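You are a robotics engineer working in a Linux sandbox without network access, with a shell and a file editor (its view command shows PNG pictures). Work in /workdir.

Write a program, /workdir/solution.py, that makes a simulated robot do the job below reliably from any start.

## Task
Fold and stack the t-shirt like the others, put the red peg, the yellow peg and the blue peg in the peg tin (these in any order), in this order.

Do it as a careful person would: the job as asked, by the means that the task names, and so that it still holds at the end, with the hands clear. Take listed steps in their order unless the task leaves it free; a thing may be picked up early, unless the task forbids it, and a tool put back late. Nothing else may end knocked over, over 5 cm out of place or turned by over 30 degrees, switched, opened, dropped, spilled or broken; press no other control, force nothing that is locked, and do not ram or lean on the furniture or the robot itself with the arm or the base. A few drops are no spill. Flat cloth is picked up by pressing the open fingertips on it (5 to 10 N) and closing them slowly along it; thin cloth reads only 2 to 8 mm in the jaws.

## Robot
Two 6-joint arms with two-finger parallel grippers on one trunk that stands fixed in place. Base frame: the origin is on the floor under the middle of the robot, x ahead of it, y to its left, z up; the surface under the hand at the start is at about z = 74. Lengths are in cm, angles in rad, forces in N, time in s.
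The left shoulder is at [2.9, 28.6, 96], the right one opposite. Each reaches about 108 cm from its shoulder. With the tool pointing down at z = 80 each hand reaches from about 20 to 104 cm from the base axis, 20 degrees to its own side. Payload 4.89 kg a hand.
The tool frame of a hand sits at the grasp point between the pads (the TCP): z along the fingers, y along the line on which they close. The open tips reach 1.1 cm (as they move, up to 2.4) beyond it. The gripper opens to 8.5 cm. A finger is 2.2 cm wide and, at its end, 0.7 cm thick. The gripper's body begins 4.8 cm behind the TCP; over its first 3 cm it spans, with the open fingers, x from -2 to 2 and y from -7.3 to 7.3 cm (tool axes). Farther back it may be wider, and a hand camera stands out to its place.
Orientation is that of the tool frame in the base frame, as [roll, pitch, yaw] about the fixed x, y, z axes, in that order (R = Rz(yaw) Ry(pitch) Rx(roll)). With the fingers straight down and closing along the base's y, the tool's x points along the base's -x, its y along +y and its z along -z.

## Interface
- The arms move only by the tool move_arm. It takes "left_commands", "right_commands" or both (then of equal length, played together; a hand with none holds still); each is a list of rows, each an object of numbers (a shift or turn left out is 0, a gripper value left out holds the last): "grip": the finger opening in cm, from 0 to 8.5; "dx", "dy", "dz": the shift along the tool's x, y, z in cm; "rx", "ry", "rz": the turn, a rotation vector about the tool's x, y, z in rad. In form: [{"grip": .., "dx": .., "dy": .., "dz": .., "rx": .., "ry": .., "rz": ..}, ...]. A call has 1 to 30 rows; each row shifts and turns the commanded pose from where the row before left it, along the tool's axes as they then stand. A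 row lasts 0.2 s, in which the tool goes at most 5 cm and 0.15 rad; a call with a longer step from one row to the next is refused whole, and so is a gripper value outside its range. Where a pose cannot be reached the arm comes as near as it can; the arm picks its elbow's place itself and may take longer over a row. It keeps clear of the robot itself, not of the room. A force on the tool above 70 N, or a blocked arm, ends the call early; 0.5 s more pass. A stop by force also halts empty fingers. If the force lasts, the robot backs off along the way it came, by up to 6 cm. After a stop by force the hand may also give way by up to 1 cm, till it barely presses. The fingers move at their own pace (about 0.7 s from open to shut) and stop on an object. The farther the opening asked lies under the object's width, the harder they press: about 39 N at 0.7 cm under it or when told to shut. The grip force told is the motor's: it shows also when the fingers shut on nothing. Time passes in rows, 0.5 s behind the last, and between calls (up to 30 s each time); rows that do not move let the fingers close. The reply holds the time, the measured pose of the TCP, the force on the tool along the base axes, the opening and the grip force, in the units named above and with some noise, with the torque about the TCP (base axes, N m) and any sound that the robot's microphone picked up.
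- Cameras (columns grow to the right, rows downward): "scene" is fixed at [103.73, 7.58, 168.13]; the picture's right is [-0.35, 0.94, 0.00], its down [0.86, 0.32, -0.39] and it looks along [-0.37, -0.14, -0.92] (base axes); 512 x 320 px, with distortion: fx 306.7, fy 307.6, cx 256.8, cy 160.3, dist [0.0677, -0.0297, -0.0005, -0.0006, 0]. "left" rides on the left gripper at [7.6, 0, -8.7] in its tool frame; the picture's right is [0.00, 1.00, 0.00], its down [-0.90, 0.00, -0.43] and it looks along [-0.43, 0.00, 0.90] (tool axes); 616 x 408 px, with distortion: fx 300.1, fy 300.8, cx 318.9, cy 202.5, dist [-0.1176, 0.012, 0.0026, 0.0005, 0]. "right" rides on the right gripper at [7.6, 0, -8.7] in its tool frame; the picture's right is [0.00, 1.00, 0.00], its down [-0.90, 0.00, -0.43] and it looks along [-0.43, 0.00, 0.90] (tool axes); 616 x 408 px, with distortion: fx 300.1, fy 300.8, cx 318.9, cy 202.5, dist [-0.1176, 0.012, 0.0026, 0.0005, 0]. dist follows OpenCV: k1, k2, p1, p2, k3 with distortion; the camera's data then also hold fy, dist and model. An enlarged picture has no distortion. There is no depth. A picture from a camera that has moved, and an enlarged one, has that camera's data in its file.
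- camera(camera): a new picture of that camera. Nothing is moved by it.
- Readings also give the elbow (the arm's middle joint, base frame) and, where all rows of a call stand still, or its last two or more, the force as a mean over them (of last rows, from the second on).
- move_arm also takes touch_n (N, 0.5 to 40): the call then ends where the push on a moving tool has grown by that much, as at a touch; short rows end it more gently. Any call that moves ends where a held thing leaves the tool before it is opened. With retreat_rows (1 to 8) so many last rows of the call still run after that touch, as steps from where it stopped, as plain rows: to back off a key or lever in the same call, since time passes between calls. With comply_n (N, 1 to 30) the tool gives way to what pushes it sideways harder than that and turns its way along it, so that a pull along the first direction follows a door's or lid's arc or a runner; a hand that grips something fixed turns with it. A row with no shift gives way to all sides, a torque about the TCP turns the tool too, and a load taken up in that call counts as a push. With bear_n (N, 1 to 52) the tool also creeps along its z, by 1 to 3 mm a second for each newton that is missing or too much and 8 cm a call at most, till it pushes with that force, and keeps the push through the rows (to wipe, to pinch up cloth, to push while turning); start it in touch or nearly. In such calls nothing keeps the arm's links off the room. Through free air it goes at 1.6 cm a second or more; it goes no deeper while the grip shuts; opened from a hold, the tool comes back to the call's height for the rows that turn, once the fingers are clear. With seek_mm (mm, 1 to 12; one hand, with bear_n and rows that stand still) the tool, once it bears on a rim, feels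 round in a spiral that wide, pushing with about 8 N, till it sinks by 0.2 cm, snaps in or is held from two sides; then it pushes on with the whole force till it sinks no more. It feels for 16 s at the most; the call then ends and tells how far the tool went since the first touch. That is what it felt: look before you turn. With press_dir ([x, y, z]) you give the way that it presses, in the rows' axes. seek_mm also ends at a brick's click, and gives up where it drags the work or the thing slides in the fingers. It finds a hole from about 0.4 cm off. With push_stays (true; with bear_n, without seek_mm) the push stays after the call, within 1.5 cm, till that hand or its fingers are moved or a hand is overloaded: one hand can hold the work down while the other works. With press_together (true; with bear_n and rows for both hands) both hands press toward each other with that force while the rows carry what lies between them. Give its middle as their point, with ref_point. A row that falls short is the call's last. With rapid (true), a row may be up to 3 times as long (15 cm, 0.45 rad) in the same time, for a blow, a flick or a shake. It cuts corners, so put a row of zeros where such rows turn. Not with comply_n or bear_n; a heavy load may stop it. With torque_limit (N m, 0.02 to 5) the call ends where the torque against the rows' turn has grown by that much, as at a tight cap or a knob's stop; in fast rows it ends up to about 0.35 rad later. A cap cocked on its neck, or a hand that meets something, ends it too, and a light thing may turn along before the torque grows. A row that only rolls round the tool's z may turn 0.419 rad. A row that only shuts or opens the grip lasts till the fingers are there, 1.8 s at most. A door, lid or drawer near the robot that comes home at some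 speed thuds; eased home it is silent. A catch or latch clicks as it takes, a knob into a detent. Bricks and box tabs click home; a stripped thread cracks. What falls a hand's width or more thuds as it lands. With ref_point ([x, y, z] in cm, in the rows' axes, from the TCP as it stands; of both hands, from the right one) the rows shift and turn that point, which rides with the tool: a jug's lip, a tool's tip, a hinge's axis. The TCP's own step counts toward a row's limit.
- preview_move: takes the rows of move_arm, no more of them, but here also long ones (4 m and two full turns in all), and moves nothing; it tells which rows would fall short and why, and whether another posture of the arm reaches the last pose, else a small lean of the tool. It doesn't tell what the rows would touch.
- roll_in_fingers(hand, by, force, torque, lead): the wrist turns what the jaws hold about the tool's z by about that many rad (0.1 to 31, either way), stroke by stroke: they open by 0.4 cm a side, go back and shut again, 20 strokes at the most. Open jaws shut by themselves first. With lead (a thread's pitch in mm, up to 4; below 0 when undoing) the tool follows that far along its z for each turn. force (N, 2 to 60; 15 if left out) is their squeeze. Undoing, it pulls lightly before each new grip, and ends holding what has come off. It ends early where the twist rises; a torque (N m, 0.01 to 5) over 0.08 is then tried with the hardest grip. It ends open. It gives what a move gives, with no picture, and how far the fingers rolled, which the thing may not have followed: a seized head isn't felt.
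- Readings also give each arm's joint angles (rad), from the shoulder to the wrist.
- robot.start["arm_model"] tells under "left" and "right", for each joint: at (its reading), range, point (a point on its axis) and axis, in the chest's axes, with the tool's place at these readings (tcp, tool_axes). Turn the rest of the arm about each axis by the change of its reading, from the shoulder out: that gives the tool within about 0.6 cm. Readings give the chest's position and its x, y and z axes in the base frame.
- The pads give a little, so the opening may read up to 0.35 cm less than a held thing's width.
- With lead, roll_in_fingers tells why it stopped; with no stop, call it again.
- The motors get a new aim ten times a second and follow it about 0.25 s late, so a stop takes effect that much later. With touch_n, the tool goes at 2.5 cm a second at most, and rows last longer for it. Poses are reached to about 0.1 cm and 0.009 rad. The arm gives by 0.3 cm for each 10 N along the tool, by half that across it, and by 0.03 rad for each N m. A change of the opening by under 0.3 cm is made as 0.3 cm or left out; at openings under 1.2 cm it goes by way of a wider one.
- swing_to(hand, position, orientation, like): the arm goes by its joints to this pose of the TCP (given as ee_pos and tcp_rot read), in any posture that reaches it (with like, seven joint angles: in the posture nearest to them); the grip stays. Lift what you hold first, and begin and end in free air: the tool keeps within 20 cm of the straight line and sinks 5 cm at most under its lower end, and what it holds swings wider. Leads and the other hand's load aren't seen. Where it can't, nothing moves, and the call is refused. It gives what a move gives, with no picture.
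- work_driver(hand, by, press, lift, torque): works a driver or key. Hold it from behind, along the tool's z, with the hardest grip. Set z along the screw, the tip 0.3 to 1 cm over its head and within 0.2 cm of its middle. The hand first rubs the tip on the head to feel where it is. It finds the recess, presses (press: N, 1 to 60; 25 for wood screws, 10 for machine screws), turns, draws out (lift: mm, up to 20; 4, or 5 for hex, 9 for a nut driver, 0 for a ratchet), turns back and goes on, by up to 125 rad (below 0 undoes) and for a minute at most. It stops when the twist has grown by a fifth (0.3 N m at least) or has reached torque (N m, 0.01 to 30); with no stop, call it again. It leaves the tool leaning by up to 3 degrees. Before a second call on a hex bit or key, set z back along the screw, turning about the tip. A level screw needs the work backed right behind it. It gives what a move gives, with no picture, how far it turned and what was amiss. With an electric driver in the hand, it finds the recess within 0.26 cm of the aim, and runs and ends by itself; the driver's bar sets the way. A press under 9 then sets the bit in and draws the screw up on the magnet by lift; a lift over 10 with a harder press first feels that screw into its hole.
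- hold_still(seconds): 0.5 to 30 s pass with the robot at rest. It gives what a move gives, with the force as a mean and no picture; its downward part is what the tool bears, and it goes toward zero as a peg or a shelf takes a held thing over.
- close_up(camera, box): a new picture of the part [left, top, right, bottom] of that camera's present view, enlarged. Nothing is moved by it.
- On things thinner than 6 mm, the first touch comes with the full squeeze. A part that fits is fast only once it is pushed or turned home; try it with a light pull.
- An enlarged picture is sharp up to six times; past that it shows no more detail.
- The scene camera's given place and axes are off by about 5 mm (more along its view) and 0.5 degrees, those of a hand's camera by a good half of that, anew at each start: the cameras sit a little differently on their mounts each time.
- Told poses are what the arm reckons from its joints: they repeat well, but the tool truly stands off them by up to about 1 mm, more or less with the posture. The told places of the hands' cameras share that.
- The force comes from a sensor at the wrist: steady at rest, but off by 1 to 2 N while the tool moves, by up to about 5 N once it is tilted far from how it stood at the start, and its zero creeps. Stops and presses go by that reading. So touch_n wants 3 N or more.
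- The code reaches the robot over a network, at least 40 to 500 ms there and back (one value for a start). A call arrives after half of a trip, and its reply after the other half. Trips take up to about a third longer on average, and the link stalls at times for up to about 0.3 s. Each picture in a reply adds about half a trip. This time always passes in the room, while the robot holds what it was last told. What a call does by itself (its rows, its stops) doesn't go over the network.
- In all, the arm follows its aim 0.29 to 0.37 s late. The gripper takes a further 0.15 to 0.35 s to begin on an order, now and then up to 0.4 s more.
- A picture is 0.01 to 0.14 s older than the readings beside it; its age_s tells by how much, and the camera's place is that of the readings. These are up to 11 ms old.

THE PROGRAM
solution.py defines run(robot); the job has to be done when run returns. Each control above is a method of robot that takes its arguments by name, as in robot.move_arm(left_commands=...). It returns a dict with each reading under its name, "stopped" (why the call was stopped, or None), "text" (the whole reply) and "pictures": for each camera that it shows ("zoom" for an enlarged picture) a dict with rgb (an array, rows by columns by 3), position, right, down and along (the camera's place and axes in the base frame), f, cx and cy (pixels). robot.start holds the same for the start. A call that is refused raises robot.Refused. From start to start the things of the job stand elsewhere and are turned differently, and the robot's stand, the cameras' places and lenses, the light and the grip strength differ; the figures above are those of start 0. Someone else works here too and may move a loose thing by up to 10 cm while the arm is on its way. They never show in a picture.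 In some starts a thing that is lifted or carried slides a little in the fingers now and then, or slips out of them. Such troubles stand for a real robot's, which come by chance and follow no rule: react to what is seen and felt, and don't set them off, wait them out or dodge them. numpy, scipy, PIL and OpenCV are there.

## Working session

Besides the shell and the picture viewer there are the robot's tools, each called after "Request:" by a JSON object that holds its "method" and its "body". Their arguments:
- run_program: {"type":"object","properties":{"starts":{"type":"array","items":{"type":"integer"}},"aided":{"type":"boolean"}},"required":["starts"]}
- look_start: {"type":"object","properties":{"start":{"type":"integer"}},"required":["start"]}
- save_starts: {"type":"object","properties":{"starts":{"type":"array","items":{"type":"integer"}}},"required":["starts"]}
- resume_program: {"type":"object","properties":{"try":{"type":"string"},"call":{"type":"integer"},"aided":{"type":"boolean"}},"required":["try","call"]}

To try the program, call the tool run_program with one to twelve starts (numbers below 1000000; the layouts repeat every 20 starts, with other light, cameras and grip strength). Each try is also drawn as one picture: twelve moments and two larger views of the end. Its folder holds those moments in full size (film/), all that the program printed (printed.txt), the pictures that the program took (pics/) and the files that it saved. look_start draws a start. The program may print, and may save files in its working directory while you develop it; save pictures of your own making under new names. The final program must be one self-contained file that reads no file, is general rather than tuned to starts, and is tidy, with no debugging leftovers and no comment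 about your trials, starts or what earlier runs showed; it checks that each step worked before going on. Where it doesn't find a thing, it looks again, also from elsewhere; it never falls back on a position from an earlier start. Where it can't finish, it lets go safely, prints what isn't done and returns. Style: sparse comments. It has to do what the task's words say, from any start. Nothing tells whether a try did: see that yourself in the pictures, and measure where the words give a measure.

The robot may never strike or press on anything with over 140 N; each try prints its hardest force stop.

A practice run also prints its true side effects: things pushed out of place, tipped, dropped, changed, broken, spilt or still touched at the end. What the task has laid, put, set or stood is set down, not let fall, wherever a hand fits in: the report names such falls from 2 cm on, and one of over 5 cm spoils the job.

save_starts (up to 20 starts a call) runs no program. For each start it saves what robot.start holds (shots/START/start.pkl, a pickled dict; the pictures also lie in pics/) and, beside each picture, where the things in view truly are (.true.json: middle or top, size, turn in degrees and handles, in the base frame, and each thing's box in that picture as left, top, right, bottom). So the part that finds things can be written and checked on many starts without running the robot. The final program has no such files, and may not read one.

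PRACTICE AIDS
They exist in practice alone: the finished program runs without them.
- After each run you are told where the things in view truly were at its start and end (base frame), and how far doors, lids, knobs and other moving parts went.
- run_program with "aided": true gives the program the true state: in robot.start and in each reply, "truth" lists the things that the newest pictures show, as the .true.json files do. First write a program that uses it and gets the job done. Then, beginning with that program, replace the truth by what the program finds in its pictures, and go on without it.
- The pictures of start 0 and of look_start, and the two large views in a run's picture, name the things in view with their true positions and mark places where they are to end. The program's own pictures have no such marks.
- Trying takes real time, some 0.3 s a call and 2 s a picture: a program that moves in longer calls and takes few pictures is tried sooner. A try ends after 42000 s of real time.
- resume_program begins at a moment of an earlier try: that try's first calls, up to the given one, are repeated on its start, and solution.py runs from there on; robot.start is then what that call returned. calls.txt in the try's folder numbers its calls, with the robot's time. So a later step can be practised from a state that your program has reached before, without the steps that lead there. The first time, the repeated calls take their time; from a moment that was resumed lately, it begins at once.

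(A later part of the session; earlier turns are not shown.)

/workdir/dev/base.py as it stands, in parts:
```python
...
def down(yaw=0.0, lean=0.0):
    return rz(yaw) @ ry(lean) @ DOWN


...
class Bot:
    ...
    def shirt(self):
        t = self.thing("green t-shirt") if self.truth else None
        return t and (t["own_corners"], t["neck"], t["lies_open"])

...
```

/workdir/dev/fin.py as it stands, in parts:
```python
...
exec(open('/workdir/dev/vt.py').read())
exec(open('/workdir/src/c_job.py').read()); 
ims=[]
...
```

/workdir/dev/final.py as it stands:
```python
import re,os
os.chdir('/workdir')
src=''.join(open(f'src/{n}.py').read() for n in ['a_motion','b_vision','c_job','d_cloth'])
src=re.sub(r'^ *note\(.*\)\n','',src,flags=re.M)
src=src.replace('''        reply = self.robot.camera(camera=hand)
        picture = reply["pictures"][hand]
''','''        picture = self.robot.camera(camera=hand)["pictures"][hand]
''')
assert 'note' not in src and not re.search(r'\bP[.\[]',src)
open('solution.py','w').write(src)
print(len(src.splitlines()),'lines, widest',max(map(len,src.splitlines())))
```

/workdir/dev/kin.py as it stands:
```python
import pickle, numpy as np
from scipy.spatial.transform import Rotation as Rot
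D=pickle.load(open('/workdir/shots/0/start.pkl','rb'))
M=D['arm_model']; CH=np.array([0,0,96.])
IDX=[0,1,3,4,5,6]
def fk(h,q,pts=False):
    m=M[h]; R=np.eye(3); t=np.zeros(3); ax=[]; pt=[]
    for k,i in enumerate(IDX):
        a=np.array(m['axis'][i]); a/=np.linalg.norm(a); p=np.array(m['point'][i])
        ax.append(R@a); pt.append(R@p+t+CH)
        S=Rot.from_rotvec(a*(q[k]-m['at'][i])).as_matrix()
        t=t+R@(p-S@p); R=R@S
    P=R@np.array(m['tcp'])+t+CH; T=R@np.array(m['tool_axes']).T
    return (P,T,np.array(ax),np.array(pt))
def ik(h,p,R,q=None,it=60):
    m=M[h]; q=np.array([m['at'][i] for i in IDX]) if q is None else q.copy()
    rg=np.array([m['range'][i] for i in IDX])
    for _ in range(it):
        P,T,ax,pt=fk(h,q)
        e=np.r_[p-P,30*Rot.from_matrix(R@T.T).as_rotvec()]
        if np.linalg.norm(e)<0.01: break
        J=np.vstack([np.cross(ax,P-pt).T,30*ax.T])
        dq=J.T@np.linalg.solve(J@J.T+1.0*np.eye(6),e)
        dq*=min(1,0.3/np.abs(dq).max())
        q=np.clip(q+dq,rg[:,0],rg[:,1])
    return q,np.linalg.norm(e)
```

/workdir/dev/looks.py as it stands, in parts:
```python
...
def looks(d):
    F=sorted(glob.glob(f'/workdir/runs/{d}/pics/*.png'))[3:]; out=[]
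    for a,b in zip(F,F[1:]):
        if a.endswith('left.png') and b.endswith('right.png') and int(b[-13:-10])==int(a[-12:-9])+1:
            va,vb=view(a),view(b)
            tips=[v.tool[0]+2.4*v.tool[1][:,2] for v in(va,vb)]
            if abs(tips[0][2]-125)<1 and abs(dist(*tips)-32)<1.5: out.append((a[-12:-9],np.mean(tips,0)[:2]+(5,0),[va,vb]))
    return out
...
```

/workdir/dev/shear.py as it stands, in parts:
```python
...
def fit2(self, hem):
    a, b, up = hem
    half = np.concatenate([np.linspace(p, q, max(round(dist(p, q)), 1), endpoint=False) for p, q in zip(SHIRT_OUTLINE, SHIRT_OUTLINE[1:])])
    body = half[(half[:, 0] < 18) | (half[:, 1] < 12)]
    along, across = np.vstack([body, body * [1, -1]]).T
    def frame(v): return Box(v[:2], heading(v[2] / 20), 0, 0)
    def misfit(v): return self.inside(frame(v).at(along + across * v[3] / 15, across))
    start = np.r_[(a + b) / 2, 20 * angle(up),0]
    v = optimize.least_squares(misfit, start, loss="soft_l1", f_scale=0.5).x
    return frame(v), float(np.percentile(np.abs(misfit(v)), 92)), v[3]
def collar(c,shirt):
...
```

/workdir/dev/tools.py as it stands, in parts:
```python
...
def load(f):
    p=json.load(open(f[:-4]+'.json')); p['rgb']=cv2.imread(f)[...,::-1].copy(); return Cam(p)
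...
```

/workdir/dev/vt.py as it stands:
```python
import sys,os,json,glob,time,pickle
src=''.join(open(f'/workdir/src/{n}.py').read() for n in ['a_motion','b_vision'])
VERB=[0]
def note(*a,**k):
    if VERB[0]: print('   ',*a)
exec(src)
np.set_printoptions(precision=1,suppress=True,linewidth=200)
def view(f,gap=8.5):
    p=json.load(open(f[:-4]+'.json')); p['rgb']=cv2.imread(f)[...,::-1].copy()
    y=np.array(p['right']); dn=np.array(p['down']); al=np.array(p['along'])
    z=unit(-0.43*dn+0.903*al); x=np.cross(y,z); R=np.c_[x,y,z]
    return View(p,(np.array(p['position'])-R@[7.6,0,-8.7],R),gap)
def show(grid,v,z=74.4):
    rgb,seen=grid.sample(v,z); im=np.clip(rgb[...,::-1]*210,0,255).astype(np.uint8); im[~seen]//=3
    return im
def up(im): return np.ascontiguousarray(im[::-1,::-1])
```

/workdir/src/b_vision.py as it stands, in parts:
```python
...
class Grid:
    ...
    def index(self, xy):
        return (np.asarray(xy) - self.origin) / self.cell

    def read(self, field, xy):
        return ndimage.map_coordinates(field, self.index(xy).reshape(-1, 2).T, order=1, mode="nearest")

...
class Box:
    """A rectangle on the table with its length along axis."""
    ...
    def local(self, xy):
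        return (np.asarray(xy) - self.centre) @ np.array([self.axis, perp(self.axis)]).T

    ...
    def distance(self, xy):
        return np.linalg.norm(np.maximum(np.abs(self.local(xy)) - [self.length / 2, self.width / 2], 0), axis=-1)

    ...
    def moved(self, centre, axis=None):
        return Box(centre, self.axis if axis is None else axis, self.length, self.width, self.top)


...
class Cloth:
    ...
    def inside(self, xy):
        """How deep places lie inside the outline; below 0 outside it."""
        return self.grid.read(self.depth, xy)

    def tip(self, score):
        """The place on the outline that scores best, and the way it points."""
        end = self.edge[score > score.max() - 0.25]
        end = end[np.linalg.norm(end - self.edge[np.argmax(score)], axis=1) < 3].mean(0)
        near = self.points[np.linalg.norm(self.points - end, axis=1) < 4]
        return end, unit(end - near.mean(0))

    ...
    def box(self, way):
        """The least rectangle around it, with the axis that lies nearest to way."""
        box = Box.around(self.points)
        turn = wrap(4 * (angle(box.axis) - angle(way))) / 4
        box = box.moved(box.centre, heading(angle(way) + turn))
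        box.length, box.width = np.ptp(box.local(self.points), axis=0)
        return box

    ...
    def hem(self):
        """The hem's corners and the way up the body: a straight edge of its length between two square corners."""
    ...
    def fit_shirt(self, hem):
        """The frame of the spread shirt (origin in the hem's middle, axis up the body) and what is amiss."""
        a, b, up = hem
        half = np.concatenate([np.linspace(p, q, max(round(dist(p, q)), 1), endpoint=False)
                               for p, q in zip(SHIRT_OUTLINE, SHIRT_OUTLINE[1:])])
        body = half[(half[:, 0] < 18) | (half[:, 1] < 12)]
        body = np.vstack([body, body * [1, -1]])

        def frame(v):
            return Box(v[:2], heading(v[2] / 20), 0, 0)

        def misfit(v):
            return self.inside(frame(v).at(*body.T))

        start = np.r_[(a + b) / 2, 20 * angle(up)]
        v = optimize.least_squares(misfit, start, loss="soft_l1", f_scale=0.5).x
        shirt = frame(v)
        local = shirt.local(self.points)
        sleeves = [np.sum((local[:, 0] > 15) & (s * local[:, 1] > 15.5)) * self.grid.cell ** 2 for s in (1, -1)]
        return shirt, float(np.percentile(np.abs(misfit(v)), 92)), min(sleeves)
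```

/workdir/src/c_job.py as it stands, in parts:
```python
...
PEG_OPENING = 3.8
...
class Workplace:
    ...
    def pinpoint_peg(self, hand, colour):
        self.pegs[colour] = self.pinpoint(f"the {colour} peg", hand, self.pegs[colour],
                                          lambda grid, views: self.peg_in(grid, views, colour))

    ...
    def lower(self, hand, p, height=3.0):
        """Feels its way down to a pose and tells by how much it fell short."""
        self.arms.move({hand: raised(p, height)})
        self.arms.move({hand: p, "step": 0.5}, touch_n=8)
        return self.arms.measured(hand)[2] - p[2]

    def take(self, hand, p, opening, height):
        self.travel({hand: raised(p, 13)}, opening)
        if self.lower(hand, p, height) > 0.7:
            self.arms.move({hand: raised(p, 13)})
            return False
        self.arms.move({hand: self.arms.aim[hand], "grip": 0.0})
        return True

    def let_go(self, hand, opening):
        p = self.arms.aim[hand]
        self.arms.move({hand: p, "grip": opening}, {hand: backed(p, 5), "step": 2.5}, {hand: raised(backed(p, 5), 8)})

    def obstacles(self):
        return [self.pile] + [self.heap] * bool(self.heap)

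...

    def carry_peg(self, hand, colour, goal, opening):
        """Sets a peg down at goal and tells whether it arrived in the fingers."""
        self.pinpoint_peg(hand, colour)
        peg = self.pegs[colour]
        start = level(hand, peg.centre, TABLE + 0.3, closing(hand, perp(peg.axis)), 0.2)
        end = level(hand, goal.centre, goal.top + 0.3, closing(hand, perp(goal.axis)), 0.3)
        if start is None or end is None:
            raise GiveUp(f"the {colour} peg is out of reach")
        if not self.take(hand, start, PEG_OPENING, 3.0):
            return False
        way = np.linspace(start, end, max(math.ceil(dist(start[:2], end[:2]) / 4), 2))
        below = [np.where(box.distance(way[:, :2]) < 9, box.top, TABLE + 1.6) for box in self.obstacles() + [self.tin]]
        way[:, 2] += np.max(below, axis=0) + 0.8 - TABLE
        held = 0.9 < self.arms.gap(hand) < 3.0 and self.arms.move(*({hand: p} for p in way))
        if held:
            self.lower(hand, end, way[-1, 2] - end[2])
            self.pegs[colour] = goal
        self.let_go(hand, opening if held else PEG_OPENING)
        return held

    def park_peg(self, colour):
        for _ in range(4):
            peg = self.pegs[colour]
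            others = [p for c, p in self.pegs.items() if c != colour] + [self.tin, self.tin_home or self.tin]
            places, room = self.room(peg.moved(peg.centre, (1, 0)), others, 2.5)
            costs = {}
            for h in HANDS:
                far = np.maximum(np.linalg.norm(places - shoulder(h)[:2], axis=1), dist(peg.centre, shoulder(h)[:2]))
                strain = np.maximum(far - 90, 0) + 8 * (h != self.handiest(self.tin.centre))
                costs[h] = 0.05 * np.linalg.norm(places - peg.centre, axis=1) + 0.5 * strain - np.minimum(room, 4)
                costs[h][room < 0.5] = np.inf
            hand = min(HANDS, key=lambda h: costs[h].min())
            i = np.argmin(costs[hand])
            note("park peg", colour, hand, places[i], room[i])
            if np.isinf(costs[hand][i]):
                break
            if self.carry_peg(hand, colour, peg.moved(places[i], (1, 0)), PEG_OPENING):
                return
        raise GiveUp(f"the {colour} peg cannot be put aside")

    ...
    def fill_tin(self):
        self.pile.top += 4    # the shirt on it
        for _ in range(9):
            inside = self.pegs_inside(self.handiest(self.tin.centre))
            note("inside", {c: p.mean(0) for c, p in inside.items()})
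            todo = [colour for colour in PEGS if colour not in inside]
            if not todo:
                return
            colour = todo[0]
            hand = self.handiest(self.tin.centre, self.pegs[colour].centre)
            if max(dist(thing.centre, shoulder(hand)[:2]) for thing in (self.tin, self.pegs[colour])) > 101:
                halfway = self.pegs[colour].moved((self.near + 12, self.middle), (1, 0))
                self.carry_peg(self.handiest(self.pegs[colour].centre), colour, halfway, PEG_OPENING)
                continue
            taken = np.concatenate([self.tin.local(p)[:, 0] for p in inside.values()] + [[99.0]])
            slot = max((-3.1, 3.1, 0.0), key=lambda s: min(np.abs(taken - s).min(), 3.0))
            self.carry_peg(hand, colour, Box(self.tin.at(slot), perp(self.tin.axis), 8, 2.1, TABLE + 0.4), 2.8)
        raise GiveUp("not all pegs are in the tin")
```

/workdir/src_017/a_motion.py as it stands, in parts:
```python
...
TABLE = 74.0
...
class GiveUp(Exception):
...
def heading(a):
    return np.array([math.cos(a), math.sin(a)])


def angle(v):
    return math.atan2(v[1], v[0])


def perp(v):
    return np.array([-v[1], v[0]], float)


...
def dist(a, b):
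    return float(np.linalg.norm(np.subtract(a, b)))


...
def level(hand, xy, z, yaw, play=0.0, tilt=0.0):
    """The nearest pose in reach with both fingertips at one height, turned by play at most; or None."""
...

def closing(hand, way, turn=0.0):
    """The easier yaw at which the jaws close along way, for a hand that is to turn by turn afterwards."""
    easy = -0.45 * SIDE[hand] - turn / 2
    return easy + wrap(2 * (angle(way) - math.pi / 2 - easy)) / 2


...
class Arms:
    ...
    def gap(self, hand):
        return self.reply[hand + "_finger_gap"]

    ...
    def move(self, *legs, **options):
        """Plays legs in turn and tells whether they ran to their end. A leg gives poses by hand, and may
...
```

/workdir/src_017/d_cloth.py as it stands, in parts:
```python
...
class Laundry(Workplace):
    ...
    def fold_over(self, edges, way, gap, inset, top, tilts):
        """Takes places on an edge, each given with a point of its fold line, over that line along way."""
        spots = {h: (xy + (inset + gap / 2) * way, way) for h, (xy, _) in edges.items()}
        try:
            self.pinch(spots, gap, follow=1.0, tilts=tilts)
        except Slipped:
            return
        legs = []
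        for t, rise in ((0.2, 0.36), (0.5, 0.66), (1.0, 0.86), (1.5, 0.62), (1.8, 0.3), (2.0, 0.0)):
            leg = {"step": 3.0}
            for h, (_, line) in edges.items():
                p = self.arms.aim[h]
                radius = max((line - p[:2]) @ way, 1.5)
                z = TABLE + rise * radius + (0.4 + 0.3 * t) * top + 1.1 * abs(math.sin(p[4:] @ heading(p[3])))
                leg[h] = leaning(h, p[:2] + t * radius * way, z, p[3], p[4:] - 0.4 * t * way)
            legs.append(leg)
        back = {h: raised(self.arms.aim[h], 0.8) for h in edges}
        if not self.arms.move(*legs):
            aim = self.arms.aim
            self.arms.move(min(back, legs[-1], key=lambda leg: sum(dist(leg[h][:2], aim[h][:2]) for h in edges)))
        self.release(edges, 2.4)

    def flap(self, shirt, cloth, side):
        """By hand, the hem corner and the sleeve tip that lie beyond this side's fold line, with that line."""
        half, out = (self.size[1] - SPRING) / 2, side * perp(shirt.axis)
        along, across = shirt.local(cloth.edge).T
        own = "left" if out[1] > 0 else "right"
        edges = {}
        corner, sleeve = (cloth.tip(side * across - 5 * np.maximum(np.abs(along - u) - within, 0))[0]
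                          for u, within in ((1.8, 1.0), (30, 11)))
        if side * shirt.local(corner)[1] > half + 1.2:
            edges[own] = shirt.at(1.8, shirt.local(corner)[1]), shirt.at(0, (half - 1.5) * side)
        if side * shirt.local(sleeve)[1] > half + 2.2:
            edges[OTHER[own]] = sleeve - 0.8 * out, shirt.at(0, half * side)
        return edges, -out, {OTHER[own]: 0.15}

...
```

```bash
cd /workdir; grep -h -B2 -A4 "left the\|slipped\|leaves" runs/016_start3/log.txt | cut -c1-260 | head -12; python3 - <<'E'
def sub(f,a,b):
    s=open(f).read(); assert s.count(a)==1,(f,a,s.count(a)); open(f,'w').write(s.replace(a,b))
A,B,C,D='src/a_motion.py','src/b_vision.py','src/c_job.py','src/d_cloth.py'
sub(B,'''        """The frame of the spread shirt (origin in the hem's middle, axis up the body) and what is amiss."""
''','''        """The frame of the spread shirt (origin in the hem's middle, axis to the collar's), how far its
        outline is off, and the area of its smaller sleeve. The shirt may lie sheared."""
''')
sub(B,'''        body = np.vstack([body, body * [1, -1]])
''','''        along, across = np.vstack([body, body * [1, -1]]).T
''')
sub(B,'''            return self.inside(frame(v).at(*body.T))

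        start = np.r_[(a + b) / 2, 20 * angle(up)]
''','''            return self.inside(frame(v).at(along + across * v[3] / 15, across))

        start = np.r_[(a + b) / 2, 20 * angle(up), 0.0]
''')
sub(D,'''        edges = {}
        corner, sleeve = (cloth.tip(side * across - 5 * np.maximum(np.abs(along - u) - within, 0))[0]
                          for u, within in ((1.8, 1.0), (30, 11)))
        if side * shirt.local(corner)[1] > half + 1.2:
            edges[own] = shirt.at(1.8, shirt.local(corner)[1]), shirt.at(0, (half - 1.5) * side)
''','''        hem = along[(side * across > half + 2) & (along < 4)]
        foot = 1.8 + (np.clip(np.percentile(hem, 20), -1.5, 1.5) if len(hem) else 0.0)
        corner, sleeve = (cloth.tip(side * across - 5 * np.maximum(np.abs(along - u) - within, 0))[0]
                          for u, within in ((foot, 1.0), (30, 11)))
        edges = {}
        if side * shirt.local(corner)[1] > half + 1.2:
            edges[own] = shirt.at(foot, shirt.local(corner)[1]), shirt.at(0, (half - 1.5) * side)
''')
sub(A,'''def closing(hand, way, turn=0.0):''','''def tilt_of(p):
    return p[4:] @ heading(p[3])


def closing(hand, way, turn=0.0):''')
sub(D,'math.sin(p[4:] @ heading(p[3]))','math.sin(tilt_of(p))')
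s=open(C).read(); i,j=s.index('    def carry_peg('),s.index('    def park_peg(')
open(C,'w').write(s[:i]+'''    def set_down(self, hand, grasp, end):
        """Carries a peg over what lies in its way and lowers it; tells whether it got down."""
        here = self.arms.aim[hand]
        way = np.linspace(here, end, max(math.ceil(dist(here[:2], end[:2]) / 4), 2))
        below = [np.where(box.distance(way[:, :2]) < 9, box.top, TABLE + 1.6) for box in self.obstacles() + [self.tin]]
        dip = 4 * abs(math.sin(tilt_of(end) - tilt_of(grasp)))
        way[:, 2] = np.max(below, axis=0) + grasp[2] - TABLE + 0.8 + dip
        return (self.arms.move(*({hand: p} for p in way))
                and self.lower(hand, end, way[-1, 2] - end[2]) < max(2.6, dip + 1))

    def carry_peg(self, hand, colour, goals, opening=PEG_OPENING):
        """Sets a peg down at the first of the goals that it fits, or else puts it back; tells whether it arrived."""
        def holding_at(box, play, tilt=0.0):
            p = level(hand, box.centre, box.top + 0.3, closing(hand, perp(box.axis)), play, np.clip(tilt, -0.4, 0.4))
            if p is None:
                raise GiveUp(f"the {colour} peg or its place is out of reach")
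            return p

        self.pinpoint_peg(hand, colour)
        peg = self.pegs[colour]
        grasp = holding_at(peg, 0.2, tilt_of(holding_at(goals[0], 0.3)))
        ends = [holding_at(goal, 0.3, tilt_of(grasp)) for goal in goals]
        if not self.take(hand, grasp, PEG_OPENING, 3.0):
            return False
        for goal, end in zip(goals + [peg], ends + [grasp]):
            if 0.9 < self.arms.gap(hand) < 3.0 and self.set_down(hand, grasp, end):
                self.pegs[colour] = goal
                break
        arrived = self.pegs[colour] is not peg
        self.let_go(hand, opening if arrived else PEG_OPENING)
        return arrived

'''+s[j:])
sub(C,'self.carry_peg(hand, colour, peg.moved(places[i], (1, 0)), PEG_OPENING)','self.carry_peg(hand, colour, [peg.moved(places[i], (1, 0))])')
sub(C,'colour, halfway, PEG_OPENING)','colour, [halfway])')
sub(C,'''            taken = np.concatenate([self.tin.local(p)[:, 0] for p in inside.values()] + [[99.0]])
            slot = max((-3.1, 3.1, 0.0), key=lambda s: min(np.abs(taken - s).min(), 3.0))
            self.carry_peg(hand, colour, Box(self.tin.at(slot), perp(self.tin.axis), 8, 2.1, TABLE + 0.4), 2.8)
''','''            taken = self.tin.local(np.vstack([np.empty((0, 2)), *inside.values()]))[:, 0]
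            slot = min((-3.1, 3.1, 0.0), key=lambda s: np.sum(np.abs(taken - s) < 1.7))
            goals = [Box(self.tin.at(s), perp(self.tin.axis), 8, 2.1, TABLE + 0.4) for s in (slot, 0.0)]
            self.carry_peg(hand, colour, goals, 2.8)
''')
E
python3 dev/final.py; python3 - <<'E'
exec(open('/workdir/dev/looks.py').read().split("if __name__")[0])
R=pickle.load(open('/workdir/v/flatset.pkl','rb')); o=[]
for d,n,at,c in R:
    if len(c.points)/16<1150 or d[:3]<'016' or c.print_area>3: continue
    s,m,sl=c.fit_shirt(c.hem()); along,across=s.local(c.edge).T
    o.append(d[9:]+' '+' '.join('%+.1f'%np.percentile(along[(side*across>10.6)&(along<4)],20) for side in(1,-1)))
print(' | '.join(o))
E
```

```text
  #28 t=58.6 r=6 move 6 {left:[64.9 13.7 74.3|0.66|0.00 0.00]} l(e=0.2 g=3.81 F=[0 0 0])
  #29 t=60.4 r=6 move 1 {left:[64.9 13.7 74.3|0.66|0.00 0.00]} l(e=0.2 g=2.01 F=[0 0 0])
  #30 t=63.2 r=11 move 9 {left:[59.0 32.5 76.7|0.00|0.00 0.00]} l(e=0.2 g=0.00 F=[0 0 0]) STOP stopped in row 9 (left hand): the held thing left the tool; the commanded pose is now the 
  #31 t=66.0 r=8 move 6 {left:[59.2 32.5 89.7|-0.00|0.00 0.00]} l(e=0.1 g=3.81 F=[0 0 0])
park peg yellow left [58.  32.5] 4.04
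  #32 t=68.3 r=6 move 3 {left:[64.9 13.7 98.0|-0.45|0.00 0.00] right:[48.0 -56.0 112.0|0.00|0.00 0.00]} l(e=0.1 g=8.53 F=[1 0 0]) r(e=0.3 g=8.53 F=[0 0 0])
  #33 t=68.3 r=2 look left
1350 lines, widest 120
1 -0.6 -0.5 | 1 -0.8 -2.0 | 13 -0.0 -0.1 | 15 +0.7 -2.7 | 15 -1.7 +0.1 | 16 +1.0 -1.4 | 16 -0.1 -0.4 | 16 -0.1 -1.7 | 2 +0.6 -0.1 | 3 -0.3 +1.2 | 3 +0.2 -1.3 | 6 -0.0 -0.2 | 8 +0.3 -0.3 | 9 -1.1 +0.3 | 200 -1.1 -0.3 | 203 +1.6 -1.2 | 205 -0.9 -0.8 | 207 +0.6 -1.0 | 209 +0.2 +0.2 | 211 +1.0 -2.3 | 212 +1.5 -1.2 | 213 +0.2 +0.0 | 216 +0.6 -1.3 | 217 +0.6 -1.8 | 218 -0.6 -1.0 | 219 +1.5 -1.4
```

```bash
cd /workdir; (python3 dev/mock.py 0 1 2 3 4 5 6 7 8 9 > /tmp/m1.txt 2>&1 & python3 dev/mock.py 10 11 12 13 14 15 16 17 18 19 > /tmp/m2.txt 2>&1; wait); grep -hv "missed\|stage 10 right err 0.0" /tmp/m1.txt /tmp/m2.txt | cut -c1-170
```

```text
start 0 t 512 cloth 272 stage 11 pile [0.02601395 0.03629319]
call 162 stage 11 right err 0.0 dq 0.15 [ 45.0489395  -34.16267185  80.57739828] [-0.12  0.16  2.54  2.9   1.62  0.23]
call 163 stage 11 right err 0.0 dq 0.02 [ 45.0489395  -34.16267185  75.57739828] [-0.12  0.37  2.57  3.13  1.62  0.23]
call 171 stage 11 right err 0.0 dq 0.61 [ 85.84020471 -49.09217    110.40670223] [-0.26  0.82  0.51  1.33  1.57 -0.17]
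start 1 t 387 cloth 225 stage 11 pile [-0.05550692  0.03963534]
start 2 t 293 cloth 152 stage 11 pile [0.00272738 0.01099414]
start 3 t 587 cloth 256 stage 11 pile [-0.12075046 -0.00118055]
start 4 t 364 cloth 153 stage 11 pile [-0.06391916 -0.12007191]
call 45 stage 0 left err 0.0 dq 0.67 [ 8.04915487e+01 -1.09797770e-02  1.00383680e+02] [ 0.36  0.99  0.44  1.43  1.57 -0.16]
call 176 stage 10 arms 13 apart
call 177 stage 11 arms 13 apart
start 5 t 415 cloth 226 stage 11 pile [0.05610244 0.0109917 ]
start 6 t 513 cloth 266 stage 11 pile [0.09782793 0.17982954]
start 7 t 402 cloth 222 stage 11 pile [ 0.23741052 -0.12634437]
call 126 stage 10 arms 12 apart
call 127 stage 11 arms 12 apart
start 8 t 300 cloth 151 stage 11 pile [ 0.02216523 -0.02863142]
start 9 t 596 cloth 273 stage 11 pile [-0.02181417  0.0566948 ]
call 194 stage 11 right err 0.0 dq 0.02 [ 43.45934228 -41.29545239  76.73008332] [-0.35  0.24  2.51  2.76  1.57 -0.35]
call 195 stage 11 right err 0.0 dq 0.00 [ 43.45934228 -41.29545239  76.73008332] [-0.35  0.24  2.51  2.76  1.57 -0.35]
start 10 t 354 cloth 154 stage 11 pile [-0.06201001  0.11211491]
start 11 t 413 cloth 225 stage 11 pile [-0.0092213  0.0417174]
start 12 t 572 cloth 288 stage 11 pile [-0.16587222 -0.00079928]
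call 174 stage 11 right err 0.0 dq 0.15 [ 46.52679761 -43.08483388  80.60373554] [-0.39  0.16  2.54  2.9   1.53 -0.21]
call 175 stage 11 right err 0.0 dq 0.02 [ 46.52679761 -43.08483388  75.60373554] [-0.39  0.36  2.57  3.13  1.53 -0.21]
start 13 t 405 cloth 224 stage 11 pile [0.03800885 0.08374627]
call 149 stage 11 right err 0.0 dq 0.16 [ 44.72773644 -43.19826451  80.57216543] [-0.39  0.13  2.56  2.83  1.56 -0.08]
call 150 stage 11 right err 0.0 dq 0.02 [ 44.72773644 -43.19826451  75.57216543] [-0.39  0.33  2.58  3.06  1.56 -0.08]
start 14 t 370 cloth 153 stage 11 pile [-0.02836976  0.20249646]
start 15 t 622 cloth 285 stage 11 pile [ 0.10340054 -0.11047291]
start 16 t 302 cloth 151 stage 11 pile [-0.0138346   0.15352174]
start 17 t 436 cloth 225 stage 11 pile [-0.2140314 -0.1420029]
call 242 stage 11 right err 0.0 dq 0.65 [ 86.7956486  -48.26663099 110.42326454] [-0.24  0.86  0.42  1.29  1.57 -0.17]
call 244 stage 11 right err 0.0 dq 0.65 [ 72.32290192 -41.6982831   87.59396059] [-0.18  0.49  1.75  2.43  1.62  0.23]
start 18 t 545 cloth 271 stage 11 pile [-0.07569681  0.10625423]
start 19 t 442 cloth 227 stage 11 pile [-0.15841827  0.09956255]
```

```bash
cd /workdir; sed -i 's/foot = 1.8 + (np.clip/foot = 2.1 + (np.clip/' src/d_cloth.py; python3 dev/final.py; python3 dev/looks.py v/a.png $(ls runs | grep ^017) | grep -v fit; python3 dev/mock.py 4 | grep -v missed
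```

```text
1350 lines, widest 120
017_start200 285 523 492 1047 1322 1009 659 338
017_start203 296 517 493 819 1007 1282 981 653 353
017_start205 295 485 584 875 1055 1360 1044 688 350
017_start207 297 480 500 809 1040 1335 1010 672 366
017_start209 293 504 474 870 1041 1292 983 650 360
017_start211 287 458 538 878 1036 1328 993 630 350
017_start212 309 506 480 880 1012 1301 1000 637 346
017_start213 294 550 544 866 1069 1337 1028 683
017_start216 290 544 507 904 1033 1364 989 695 354
017_start217 300 554 572 877 1045 1350 995 643 335
017_start218 296 525 624 912 1057 1415 1061 688 356
017_start219 280 437 516 810 1029 1304 986 656 342
call 138 stage 10 right err 0.0 dq 0.26 [ 55.10333928 -29.51620869  82.38421731] [-0.03  0.59  2.53  3.92  1.55 -1.59]
start 4 t 364 cloth 153 stage 11 pile [-0.06391916 -0.12007191]
```

```bash
cd /workdir; python3 - <<'E'
exec(open('/workdir/dev/looks.py').read().split("if __name__")[0])
for d,lo,hi in(('017_start200',70,125),('017_start213',125,165)):
    for f in sorted(glob.glob(f'runs/{d}/pics/*.png')):
        n=int(os.path.basename(f)[:3])
        if lo<n<hi: v=view(f); print(d[-3:],os.path.basename(f),v.tool[0]+2.4*v.tool[1][:,2])
E
```

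```text
200 075_left.png [ 55.5  16.  125. ]
200 076_right.png [ 55.5 -16.4 124.8]
200 085_left.png [ 55.4  15.9 125. ]
200 086_right.png [ 55.5 -16.3 124.9]
200 096_left.png [ 55.3  15.9 124.9]
200 098_right.png [ 55.4 -16.3 124.9]
200 108_left.png [ 55.3  15.9 124.9]
200 109_right.png [ 55.5 -16.  124.9]
200 119_left.png [ 55.5  15.9 125.2]
200 120_right.png [ 55.6 -15.7 125. ]
213 127_left.png [ 55.2  16.  125. ]
213 128_right.png [ 55.6 -16.  124.9]
213 135_left.png [ 55.1  15.8 124.7]
213 136_right.png [ 55.8 -16.2 124.8]
213 143_left.png [ 55.1  15.9 124.7]
213 145_right.png [ 55.6 -16.1 124.9]
213 147_right.png [ 74.  -48.4 105.9]
213 152_right.png [ 65.6 -25.6 105.9]
213 161_right.png [ 65.7 -26.  107.8]
```

Request:
{"method": "run_program", "body": {"starts": [300,303,316,317,301,302,304,306,308,310,314,315], "aided": false}}

```text
start 300: the program ran to its end; ended at 377 s after 177 calls; force stops 0; side effects: none; picture: runs/018_start300/film.png
truly, at the start (base frame, cm): green t-shirt middle [72.2, -33.0, 77.0], its own corners (two of the hem, then the upper outer ends) [[68.6, -32.3, 74.1], [68.8, -26.4, 74.2], [67.4, -30.3, 76.3], [75.6, -32.5, 74.1]], the middle of its top edge [74.8, -26.2, 74.3], 21% lying open; red peg middle [75.1, -6.9, 74.8], turned 78.0 degrees; tin top [94.8, -2.8, 74.4], turned -119.0 degrees; yellow peg middle [73.4, 22.4, 74.8], turned 138.0 degrees; blue peg middle [76.9, 2.7, 74.8], turned -19.0 degrees; folded blue t-shirt middle [70.9, -59.2, 77.1], turned -85.0 degrees; folded yellow t-shirt middle [72.2, -59.6, 75.0], turned -88.0 degrees
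truly, at the end (base frame, cm): green t-shirt middle [69.4, -58.4, 79.6], its own corners (two of the hem, then the upper outer ends) [[77.0, -52.6, 78.3], [74.6, -65.1, 79.2], [77.3, -62.0, 78.3], [75.3, -54.0, 79.9]], the middle of its top edge [80.7, -55.6, 78.3], 27% lying open; red peg middle [93.1, -6.6, 75.2], turned -24.0 degrees; tin top [94.7, -3.0, 74.4], turned -119.0 degrees; yellow peg middle [96.2, 0.1, 75.2], turned 149.0 degrees; blue peg middle [94.6, -3.3, 75.2], turned -29.0 degrees; folded blue t-shirt middle [70.8, -58.5, 77.1], turned -86.0 degrees

start 303: the program ran to its end; ended at 414 s after 222 calls; force stops 0; side effects: none; picture: runs/018_start303/film.png
truly, at the start (base frame, cm): green t-shirt middle [90.2, -12.9, 77.0], its own corners (two of the hem, then the upper outer ends) [[86.6, -13.0, 74.1], [85.5, -7.2, 74.2], [85.0, -11.3, 76.3], [93.5, -11.8, 74.1]], the middle of its top edge [91.3, -5.8, 74.3], 21% lying open; red peg middle [71.1, 34.0, 74.8], turned 71.0 degrees; tin top [82.3, 33.8, 74.4], turned -88.0 degrees; yellow peg middle [65.1, 13.7, 74.8], turned -141.0 degrees; blue peg middle [84.3, 10.2, 74.8], turned 168.0 degrees
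truly, at the end (base frame, cm): green t-shirt middle [94.5, -49.3, 79.6], its own corners (two of the hem, then the upper outer ends) [[99.5, -44.4, 79.7], [103.0, -49.6, 78.8], [100.3, -47.8, 79.4], [99.0, -51.8, 79.9]], the middle of its top edge [105.7, -46.1, 78.7], 27% lying open; red peg middle [82.6, 30.4, 75.2], turned -178.0 degrees; tin top [82.4, 33.7, 74.4], turned -88.0 degrees; yellow peg middle [82.2, 36.8, 75.2], turned -179.0 degrees; blue peg middle [82.3, 33.7, 75.2], turned -173.0 degrees

start 316: the program ran to its end; ended at 462 s after 249 calls; force stops 0; side effects: none; picture: runs/018_start316/film.png
truly, at the start (base frame, cm): green t-shirt middle [72.0, -5.2, 77.0], its own corners (two of the hem, then the upper outer ends) [[69.3, -2.7, 74.1], [72.5, 2.2, 74.2], [69.3, -0.4, 76.3], [75.1, -6.6, 74.1]], the middle of its top edge [77.7, -0.8, 74.3], 21% lying open; red peg middle [61.1, 9.3, 74.8], turned 86.0 degrees; tin top [77.2, 42.6, 74.4], turned 50.0 degrees; yellow peg middle [85.6, 18.8, 74.8], turned 148.0 degrees; blue peg middle [53.4, 11.6, 74.8], turned 146.0 degrees; peg tin middle [77.2, 42.6, 76.2], turned 50.0 degrees; folded blue t-shirt middle [73.9, -29.8, 77.1], turned -86.0 degrees; folded yellow t-shirt middle [75.2, -30.3, 75.0], turned -89.0 degrees
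truly, at the end (base frame, cm): green t-shirt middle [72.4, -29.2, 79.7], its own corners (two of the hem, then the upper outer ends) [[79.5, -27.8, 78.9], [78.3, -32.5, 79.5], [79.4, -31.7, 79.2], [78.8, -23.5, 79.5]], the middle of its top edge [83.8, -28.3, 79.0], 27% lying open; red peg middle [70.2, 42.8, 75.2], turned 153.0 degrees; tin top [71.5, 46.1, 74.4], turned 63.0 degrees; yellow peg middle [73.0, 48.7, 75.2], turned 152.0 degrees; blue peg middle [71.3, 46.0, 75.2], turned 153.0 degrees

start 317: the program ran to its end; ended at 426 s after 229 calls; force stops 0; side effects: none; picture: runs/018_start317/film.png
truly, at the start (base frame, cm): green t-shirt middle [80.2, -29.1, 77.0], its own corners (two of the hem, then the upper outer ends) [[76.6, -28.5, 74.1], [76.6, -22.6, 74.2], [75.3, -26.6, 76.3], [83.6, -28.6, 74.1]], the middle of its top edge [82.5, -22.3, 74.3], 21% lying open; red peg middle [72.7, 17.3, 74.8], turned -33.0 degrees; tin top [89.6, 14.0, 74.4], turned -52.0 degrees; yellow peg middle [65.4, -1.9, 74.8], turned 120.0 degrees; blue peg middle [50.6, 17.2, 74.8], turned -6.0 degrees; peg tin middle [89.6, 14.0, 76.2], turned -52.0 degrees
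truly, at the end (base frame, cm): green t-shirt middle [68.2, -58.0, 79.9], its own corners (two of the hem, then the upper outer ends) [[76.1, -54.4, 80.7], [75.2, -61.8, 79.5], [75.0, -64.0, 79.7], [71.1, -57.7, 79.6]], the middle of its top edge [78.4, -56.8, 78.3], 26% lying open; red peg middle [92.0, 11.3, 75.2], turned 37.0 degrees; tin top [89.6, 14.1, 74.4], turned -52.0 degrees; yellow peg middle [87.2, 17.2, 75.2], turned -142.0 degrees; blue peg middle [89.7, 14.3, 75.2], turned 38.0 degrees; folded blue t-shirt middle [70.0, -57.8, 77.1], turned -88.0 degrees

start 301: the program ran to its end; ended at 403 s after 179 calls; force stops 0; side effects: none; picture: runs/018_start301/film.png
truly, at the start (base frame, cm): green t-shirt middle [82.7, -13.8, 77.0], its own corners (two of the hem, then the upper outer ends) [[79.1, -13.0, 74.1], [79.5, -7.1, 74.2], [78.0, -11.0, 76.3], [86.1, -13.5, 74.1]], the middle of its top edge [85.4, -7.2, 74.3], 21% lying open; red peg middle [86.4, 4.2, 74.8], turned 170.0 degrees; tin top [94.6, 19.6, 74.4], turned -79.0 degrees; yellow peg middle [57.9, 8.3, 74.8], turned 70.0 degrees; blue peg middle [83.1, 37.1, 74.8], turned -158.0 degrees; peg tin middle [94.6, 19.6, 76.2], turned -79.0 degrees
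truly, at the end (base frame, cm): green t-shirt middle [85.3, -49.5, 79.6], its own corners (two of the hem, then the upper outer ends) [[94.5, -49.8, 78.7], [91.0, -55.8, 79.3], [88.2, -57.9, 80.3], [87.4, -53.1, 79.1]], the middle of its top edge [95.9, -53.4, 78.3], 27% lying open; red peg middle [95.3, 16.5, 75.2], turned -171.0 degrees; tin top [94.6, 19.6, 74.4], turned -79.0 degrees; yellow peg middle [94.3, 23.0, 75.2], turned -170.0 degrees; blue peg middle [94.7, 19.7, 75.2], turned -170.0 degrees

start 302: the program ran to its end; ended at 391 s after 173 calls; force stops 0; side effects: none; picture: runs/018_start302/film.png
truly, at the start (base frame, cm): green t-shirt middle [78.3, -19.5, 77.0], its own corners (two of the hem, then the upper outer ends) [[74.7, -18.7, 74.1], [75.0, -12.8, 74.2], [73.6, -16.8, 76.3], [81.7, -19.1, 74.1]], the middle of its top edge [81.0, -12.8, 74.3], 21% lying open; red peg middle [71.5, 31.1, 74.8], turned 85.0 degrees; tin top [94.5, 14.5, 74.4], turned -126.0 degrees; yellow peg middle [67.8, 41.4, 74.8], turned 78.0 degrees; blue peg middle [77.5, 17.3, 74.8], turned 61.0 degrees; folded blue t-shirt middle [85.4, -38.6, 77.1], turned -65.0 degrees; folded yellow t-shirt middle [86.7, -39.1, 75.0], turned -67.0 degrees
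truly, at the end (base frame, cm): green t-shirt middle [83.7, -39.2, 79.8], its own corners (two of the hem, then the upper outer ends) [[89.2, -32.6, 78.7], [91.8, -41.6, 78.6], [92.1, -41.2, 78.8], [86.4, -34.9, 79.5]], the middle of its top edge [94.0, -34.9, 78.3], 27% lying open; red peg middle [92.4, 11.2, 75.2], turned 144.0 degrees; tin top [94.3, 14.3, 74.4], turned -126.0 degrees; yellow peg middle [95.9, 16.5, 75.2], turned 143.0 degrees; blue peg middle [94.3, 13.9, 75.2], turned -32.0 degrees

start 304: the program ran to its end; ended at 501 s after 258 calls; force stops 0; side effects: none; picture: runs/018_start304/film.png
truly, at the start (base frame, cm): green t-shirt middle [81.6, -18.6, 77.0], its own corners (two of the hem, then the upper outer ends) [[78.3, -17.0, 74.1], [80.0, -11.3, 74.2], [77.7, -14.8, 76.3], [85.0, -19.0, 74.1]], the middle of its top edge [85.8, -12.7, 74.3], 21% lying open; red peg middle [68.6, -0.5, 74.8], turned 50.0 degrees; tin top [93.9, 17.3, 74.4], turned -119.0 degrees; yellow peg middle [75.8, 15.8, 74.8], turned -76.0 degrees; blue peg middle [63.7, 14.6, 74.8], turned -126.0 degrees; peg tin middle [93.9, 17.3, 76.2], turned -119.0 degrees
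truly, at the end (base frame, cm): green t-shirt middle [86.1, -54.1, 79.8], its own corners (two of the hem, then the upper outer ends) [[93.5, -50.8, 78.3], [91.6, -59.2, 79.5], [92.5, -53.7, 78.9], [93.1, -53.3, 80.5]], the middle of its top edge [97.8, -52.0, 78.3], 29% lying open; red peg middle [92.5, 14.3, 75.2], turned -28.0 degrees; tin top [93.6, 17.5, 74.4], turned -118.0 degrees; yellow peg middle [95.1, 20.4, 75.2], turned -28.0 degrees; blue peg middle [93.6, 17.5, 75.2], turned 153.0 degrees

start 306: the program ran to its end; ended at 391 s after 190 calls; force stops 0; side effects: none; picture: runs/018_start306/film.png
truly, at the start (base frame, cm): green t-shirt middle [74.6, -11.4, 77.0], its own corners (two of the hem, then the upper outer ends) [[70.9, -11.1, 74.1], [70.4, -5.3, 74.2], [69.5, -9.3, 76.3], [77.9, -10.5, 74.1]], the middle of its top edge [76.3, -4.3, 74.3], 21% lying open; red peg middle [57.2, 23.0, 74.8], turned -47.0 degrees; tin top [85.3, 7.6, 74.4], turned -82.0 degrees; yellow peg middle [65.1, -0.4, 74.8], turned 16.0 degrees; blue peg middle [68.4, 35.0, 74.8], turned 32.0 degrees; folded blue t-shirt middle [67.3, -40.4, 77.1], turned -99.0 degrees; folded yellow t-shirt middle [68.2, -41.9, 75.0], turned -102.0 degrees
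truly, at the end (base frame, cm): green t-shirt middle [66.1, -39.3, 79.6], its own corners (two of the hem, then the upper outer ends) [[72.7, -40.3, 78.8], [70.9, -45.5, 79.6], [71.6, -35.5, 80.8], [73.4, -38.4, 79.0]], the middle of its top edge [77.7, -41.6, 78.3], 27% lying open; red peg middle [85.8, 4.1, 75.2], turned 8.0 degrees; tin top [85.4, 7.4, 74.4], turned -82.0 degrees; yellow peg middle [84.8, 10.4, 75.2], turned 8.0 degrees; blue peg middle [85.3, 7.2, 75.2], turned 8.0 degrees

start 308: the program ran to its end; ended at 680 s after 315 calls; force stops 0; side effects: none; picture: runs/018_start308/film.png
truly, at the start (base frame, cm): green t-shirt middle [82.3, -10.5, 77.0], its own corners (two of the hem, then the upper outer ends) [[78.9, -9.1, 74.1], [80.2, -3.4, 74.2], [78.1, -7.0, 76.3], [85.7, -10.7, 74.1]], the middle of its top edge [86.1, -4.3, 74.3], 21% lying open; red peg middle [69.8, 29.8, 74.8], turned 1.0 degrees; tin top [92.7, 31.8, 74.4], turned -70.0 degrees; yellow peg middle [63.0, 17.6, 74.8], turned 104.0 degrees; blue peg middle [75.6, 20.2, 74.8], turned -18.0 degrees
truly, at the end (base frame, cm): green t-shirt middle [77.6, -38.4, 79.7], its own corners (two of the hem, then the upper outer ends) [[81.6, -30.7, 78.3], [85.0, -38.3, 78.7], [86.9, -38.7, 78.3], [81.6, -37.1, 79.5]], the middle of its top edge [87.3, -31.6, 78.0], 28% lying open; red peg middle [94.0, 28.5, 75.2], turned 21.0 degrees; tin top [92.7, 31.8, 74.4], turned -70.0 degrees; yellow peg middle [91.5, 35.6, 75.2], turned -160.0 degrees; blue peg middle [92.5, 32.0, 75.2], turned 20.0 degrees

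start 310: the program ran to its end; ended at 436 s after 216 calls; force stops 0; side effects: none; picture: runs/018_start310/film.png
truly, at the start (base frame, cm): green t-shirt middle [75.2, -35.3, 77.0], its own corners (two of the hem, then the upper outer ends) [[71.6, -34.6, 74.1], [71.8, -28.7, 74.2], [70.4, -32.6, 76.3], [78.6, -34.8, 74.1]], the middle of its top edge [77.8, -28.5, 74.3], 21% lying open; red peg middle [66.6, 23.1, 74.8], turned 72.0 degrees; tin top [73.1, 5.4, 74.4], turned -105.0 degrees; yellow peg middle [60.3, 19.9, 74.8], turned -72.0 degrees; blue peg middle [58.3, -14.3, 74.8], turned -143.0 degrees; folded blue t-shirt middle [73.1, -61.1, 77.1], turned -84.0 degrees; peg tin middle [73.1, 5.4, 76.2], turned -105.0 degrees; folded yellow t-shirt middle [74.5, -61.4, 75.0], turned -86.0 degrees
truly, at the end (base frame, cm): green t-shirt middle [71.3, -61.4, 79.7], its own corners (two of the hem, then the upper outer ends) [[77.9, -56.1, 80.0], [77.4, -67.1, 80.0], [78.5, -64.4, 78.8], [76.5, -65.0, 79.8]], the middle of its top edge [82.9, -60.1, 78.3], 27% lying open; red peg middle [72.4, 2.1, 75.2], turned 166.0 degrees; tin top [73.0, 5.2, 74.4], turned -105.0 degrees; yellow peg middle [74.0, 8.2, 75.2], turned -14.0 degrees; blue peg middle [72.8, 5.1, 75.2], turned 162.0 degrees

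start 314: the program ran to its end; ended at 814 s after 325 calls; force stops 0; side effects: none; picture: runs/018_start314/film.png
truly, at the start (base frame, cm): green t-shirt middle [84.2, -26.1, 77.0], its own corners (two of the hem, then the upper outer ends) [[80.7, -25.1, 74.1], [81.4, -19.2, 74.2], [79.7, -23.0, 76.3], [87.6, -26.0, 74.1]], the middle of its top edge [87.4, -19.6, 74.3], 21% lying open; red peg middle [74.0, 25.1, 74.8], turned 94.0 degrees; tin top [81.9, 10.6, 74.4], turned -54.0 degrees; yellow peg middle [53.7, -0.5, 74.8], turned -109.0 degrees; blue peg middle [64.0, 8.5, 74.8], turned -60.0 degrees; peg tin middle [81.9, 10.6, 76.2], turned -54.0 degrees
truly, at the end (base frame, cm): green t-shirt middle [73.0, -52.7, 79.8], its own corners (two of the hem, then the upper outer ends) [[80.3, -53.2, 78.9], [78.0, -60.4, 79.1], [78.0, -54.0, 79.3], [80.1, -53.2, 80.2]], the middle of its top edge [83.3, -56.2, 78.3], 27% lying open; red peg middle [84.3, 7.4, 75.2], turned -145.0 degrees; tin top [82.1, 10.6, 74.4], turned -55.0 degrees; yellow peg middle [79.9, 13.5, 75.2], turned 37.0 degrees; blue peg middle [82.0, 10.4, 75.2], turned 35.0 degrees

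start 315: the program ran to its end; ended at 390 s after 200 calls; force stops 0; side effects: none; picture: runs/018_start315/film.png
truly, at the start (base frame, cm): green t-shirt middle [74.0, -28.1, 77.0], its own corners (two of the hem, then the upper outer ends) [[70.7, -26.5, 74.1], [72.4, -20.8, 74.2], [70.1, -24.3, 76.3], [77.4, -28.5, 74.1]], the middle of its top edge [78.2, -22.2, 74.3], 21% lying open; red peg middle [67.2, 14.7, 74.8], turned -67.0 degrees; tin top [91.7, 3.2, 74.4], turned -84.0 degrees; yellow peg middle [75.5, 9.6, 74.8], turned 33.0 degrees; blue peg middle [83.4, 24.4, 74.8], turned -150.0 degrees
truly, at the end (base frame, cm): green t-shirt middle [77.3, -55.2, 79.6], its own corners (two of the hem, then the upper outer ends) [[82.1, -49.5, 78.7], [84.7, -55.1, 79.0], [84.5, -54.1, 79.1], [80.7, -47.2, 79.6]], the middle of its top edge [87.9, -50.2, 78.3], 28% lying open; red peg middle [92.4, -0.3, 75.2], turned 9.0 degrees; tin top [91.8, 3.2, 74.4], turned -83.0 degrees; yellow peg middle [91.6, 6.7, 75.2], turned 4.0 degrees; blue peg middle [91.8, 3.2, 75.2], turned -173.0 degrees
```

```bash
cd /workdir; for d in runs/018_*; do echo -n "$d:[$(cat $d/printed.txt)] "; cmp -s $d/solution.py solution.py && echo same; done; python3 dev/fin.py 018 v/b.png; python3 dev/looks.py v/a.png $(ls runs | grep ^018)
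```

```text
runs/018_start300:[] same
runs/018_start301:[] same
runs/018_start302:[] same
runs/018_start303:[] same
runs/018_start304:[] same
runs/018_start306:[] same
runs/018_start308:[] same
runs/018_start310:[] same
runs/018_start314:[] same
runs/018_start315:[] same
runs/018_start316:[] same
runs/018_start317:[] same
018_start300 159 23.1x19.0 b0.7 edges top/left/foot/right [0.  0.2 0.2 0. ] turn 4 print [-1.6  1.9] fill 0.89
018_start301 149 22.5x18.8 b0.4 edges top/left/foot/right [-0.3 -0.1  0.1  0.1] turn -2 print [-2.   0.4] fill 0.93
018_start302 149 22.9x18.6 b0.6 edges top/left/foot/right [-0.4  0.1  0.5  0. ] turn -3 print [-1.9  1. ] fill 0.91
018_start303 169 23.1x18.1 b0.3 edges top/left/foot/right [ 0.2 -0.2  0.1 -0.5] turn -1 print [-2.1  0.3] fill 0.93
018_start304 220 23.7x20.1 b0.9 edges top/left/foot/right [0.7 0.2 0.1 1.2] turn 2 print [-2.2  1.4] fill 0.88
018_start306 162 23.0x18.4 b0.5 edges top/left/foot/right [ 0.1 -0.4  0.2 -0.1] turn -3 print [-2.2  1. ] fill 0.91
018_start308 308 22.7x18.4 b0.4 edges top/left/foot/right [ 0.7 -0.5 -0.3  0.4] turn -5 print [-1.   0.5] fill 0.93
018_start310 181 23.7x19.1 b0.9 edges top/left/foot/right [-0.  -0.1  0.8  0.4] turn -1 print [-1.8  0.9] fill 0.89
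018_start314 297 22.6x18.5 b0.4 edges top/left/foot/right [-0.4 -0.5  0.1  0.2] turn -0 print [-2.1  0.3] fill 0.92
018_start315 170 23.2x18.7 b0.4 edges top/left/foot/right [ 0.  -0.5  0.3  0.3] turn -1 print [-1.6  0.5] fill 0.93
018_start316 186 22.5x17.9 b0.4 edges top/left/foot/right [-0.   0.  -0.3 -1. ] turn -1 print [-1.5  0.7] fill 0.93
018_start317 180 21.8x18.2 b0.5 edges top/left/foot/right [-1.2 -0.4  0.1 -0.1] turn -4 print [-2.4  1.1] fill 0.92
018_start300 294 489 507 849 1057 1266 965 661 354
   fit 0.79 31 [82.2  0.4] -177
018_start301 302 506 519 858 1032 1349 1056 699 355
   fit 1.20 35 [84.5  0.3] -177
018_start302 292 545 495 802 1036 1305 995 644 346
   fit 0.73 35 [82.8  1. ] -177
018_start303 300 499 489 861 479 1136 1387 1054 692 360
   fit 1.13 43 [90.3  0.2] -178
018_start304 289 493 928 1027 1282* 476 907* 1265 968 683 378
   fit 0.73 37 [82.3 -0.1] 179
018_start306 288 523 561 1052 1378 1030 659 351
   fit 1.13 34 [83.6 -0.4] 178
018_start308 287 481 492 854 1061 1289 960 648 358 373* 255 263* 465* 602* 749 1262 899* 963 1295 1287 990 659 355
   fit 0.75 27 [84.5  1.6] -178
018_start310 293 503 542 895 1070 1301 983 644 356
   fit 0.82 28 [77.   0.1] -178
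018_start314 308 551 478 425 691 662 577 1205* 755 421* 440 536 860 978 1316* 521 722 881 1290 965 674 354
   fit 0.59 26 [83.5  1. ] 177
018_start315 302 477 518 905 1079 1334 996 663 367
   fit 1.01 43 [87.8 -0.3] 180
018_start316 285 503 564 844 1046 1321 1021 687 348
   fit 1.06 25 [82.7  6. ] 177
018_start317 289 514 487 842 1059 1302 1003 650 337
   fit 0.88 30 [82.5  0. ] -177
```

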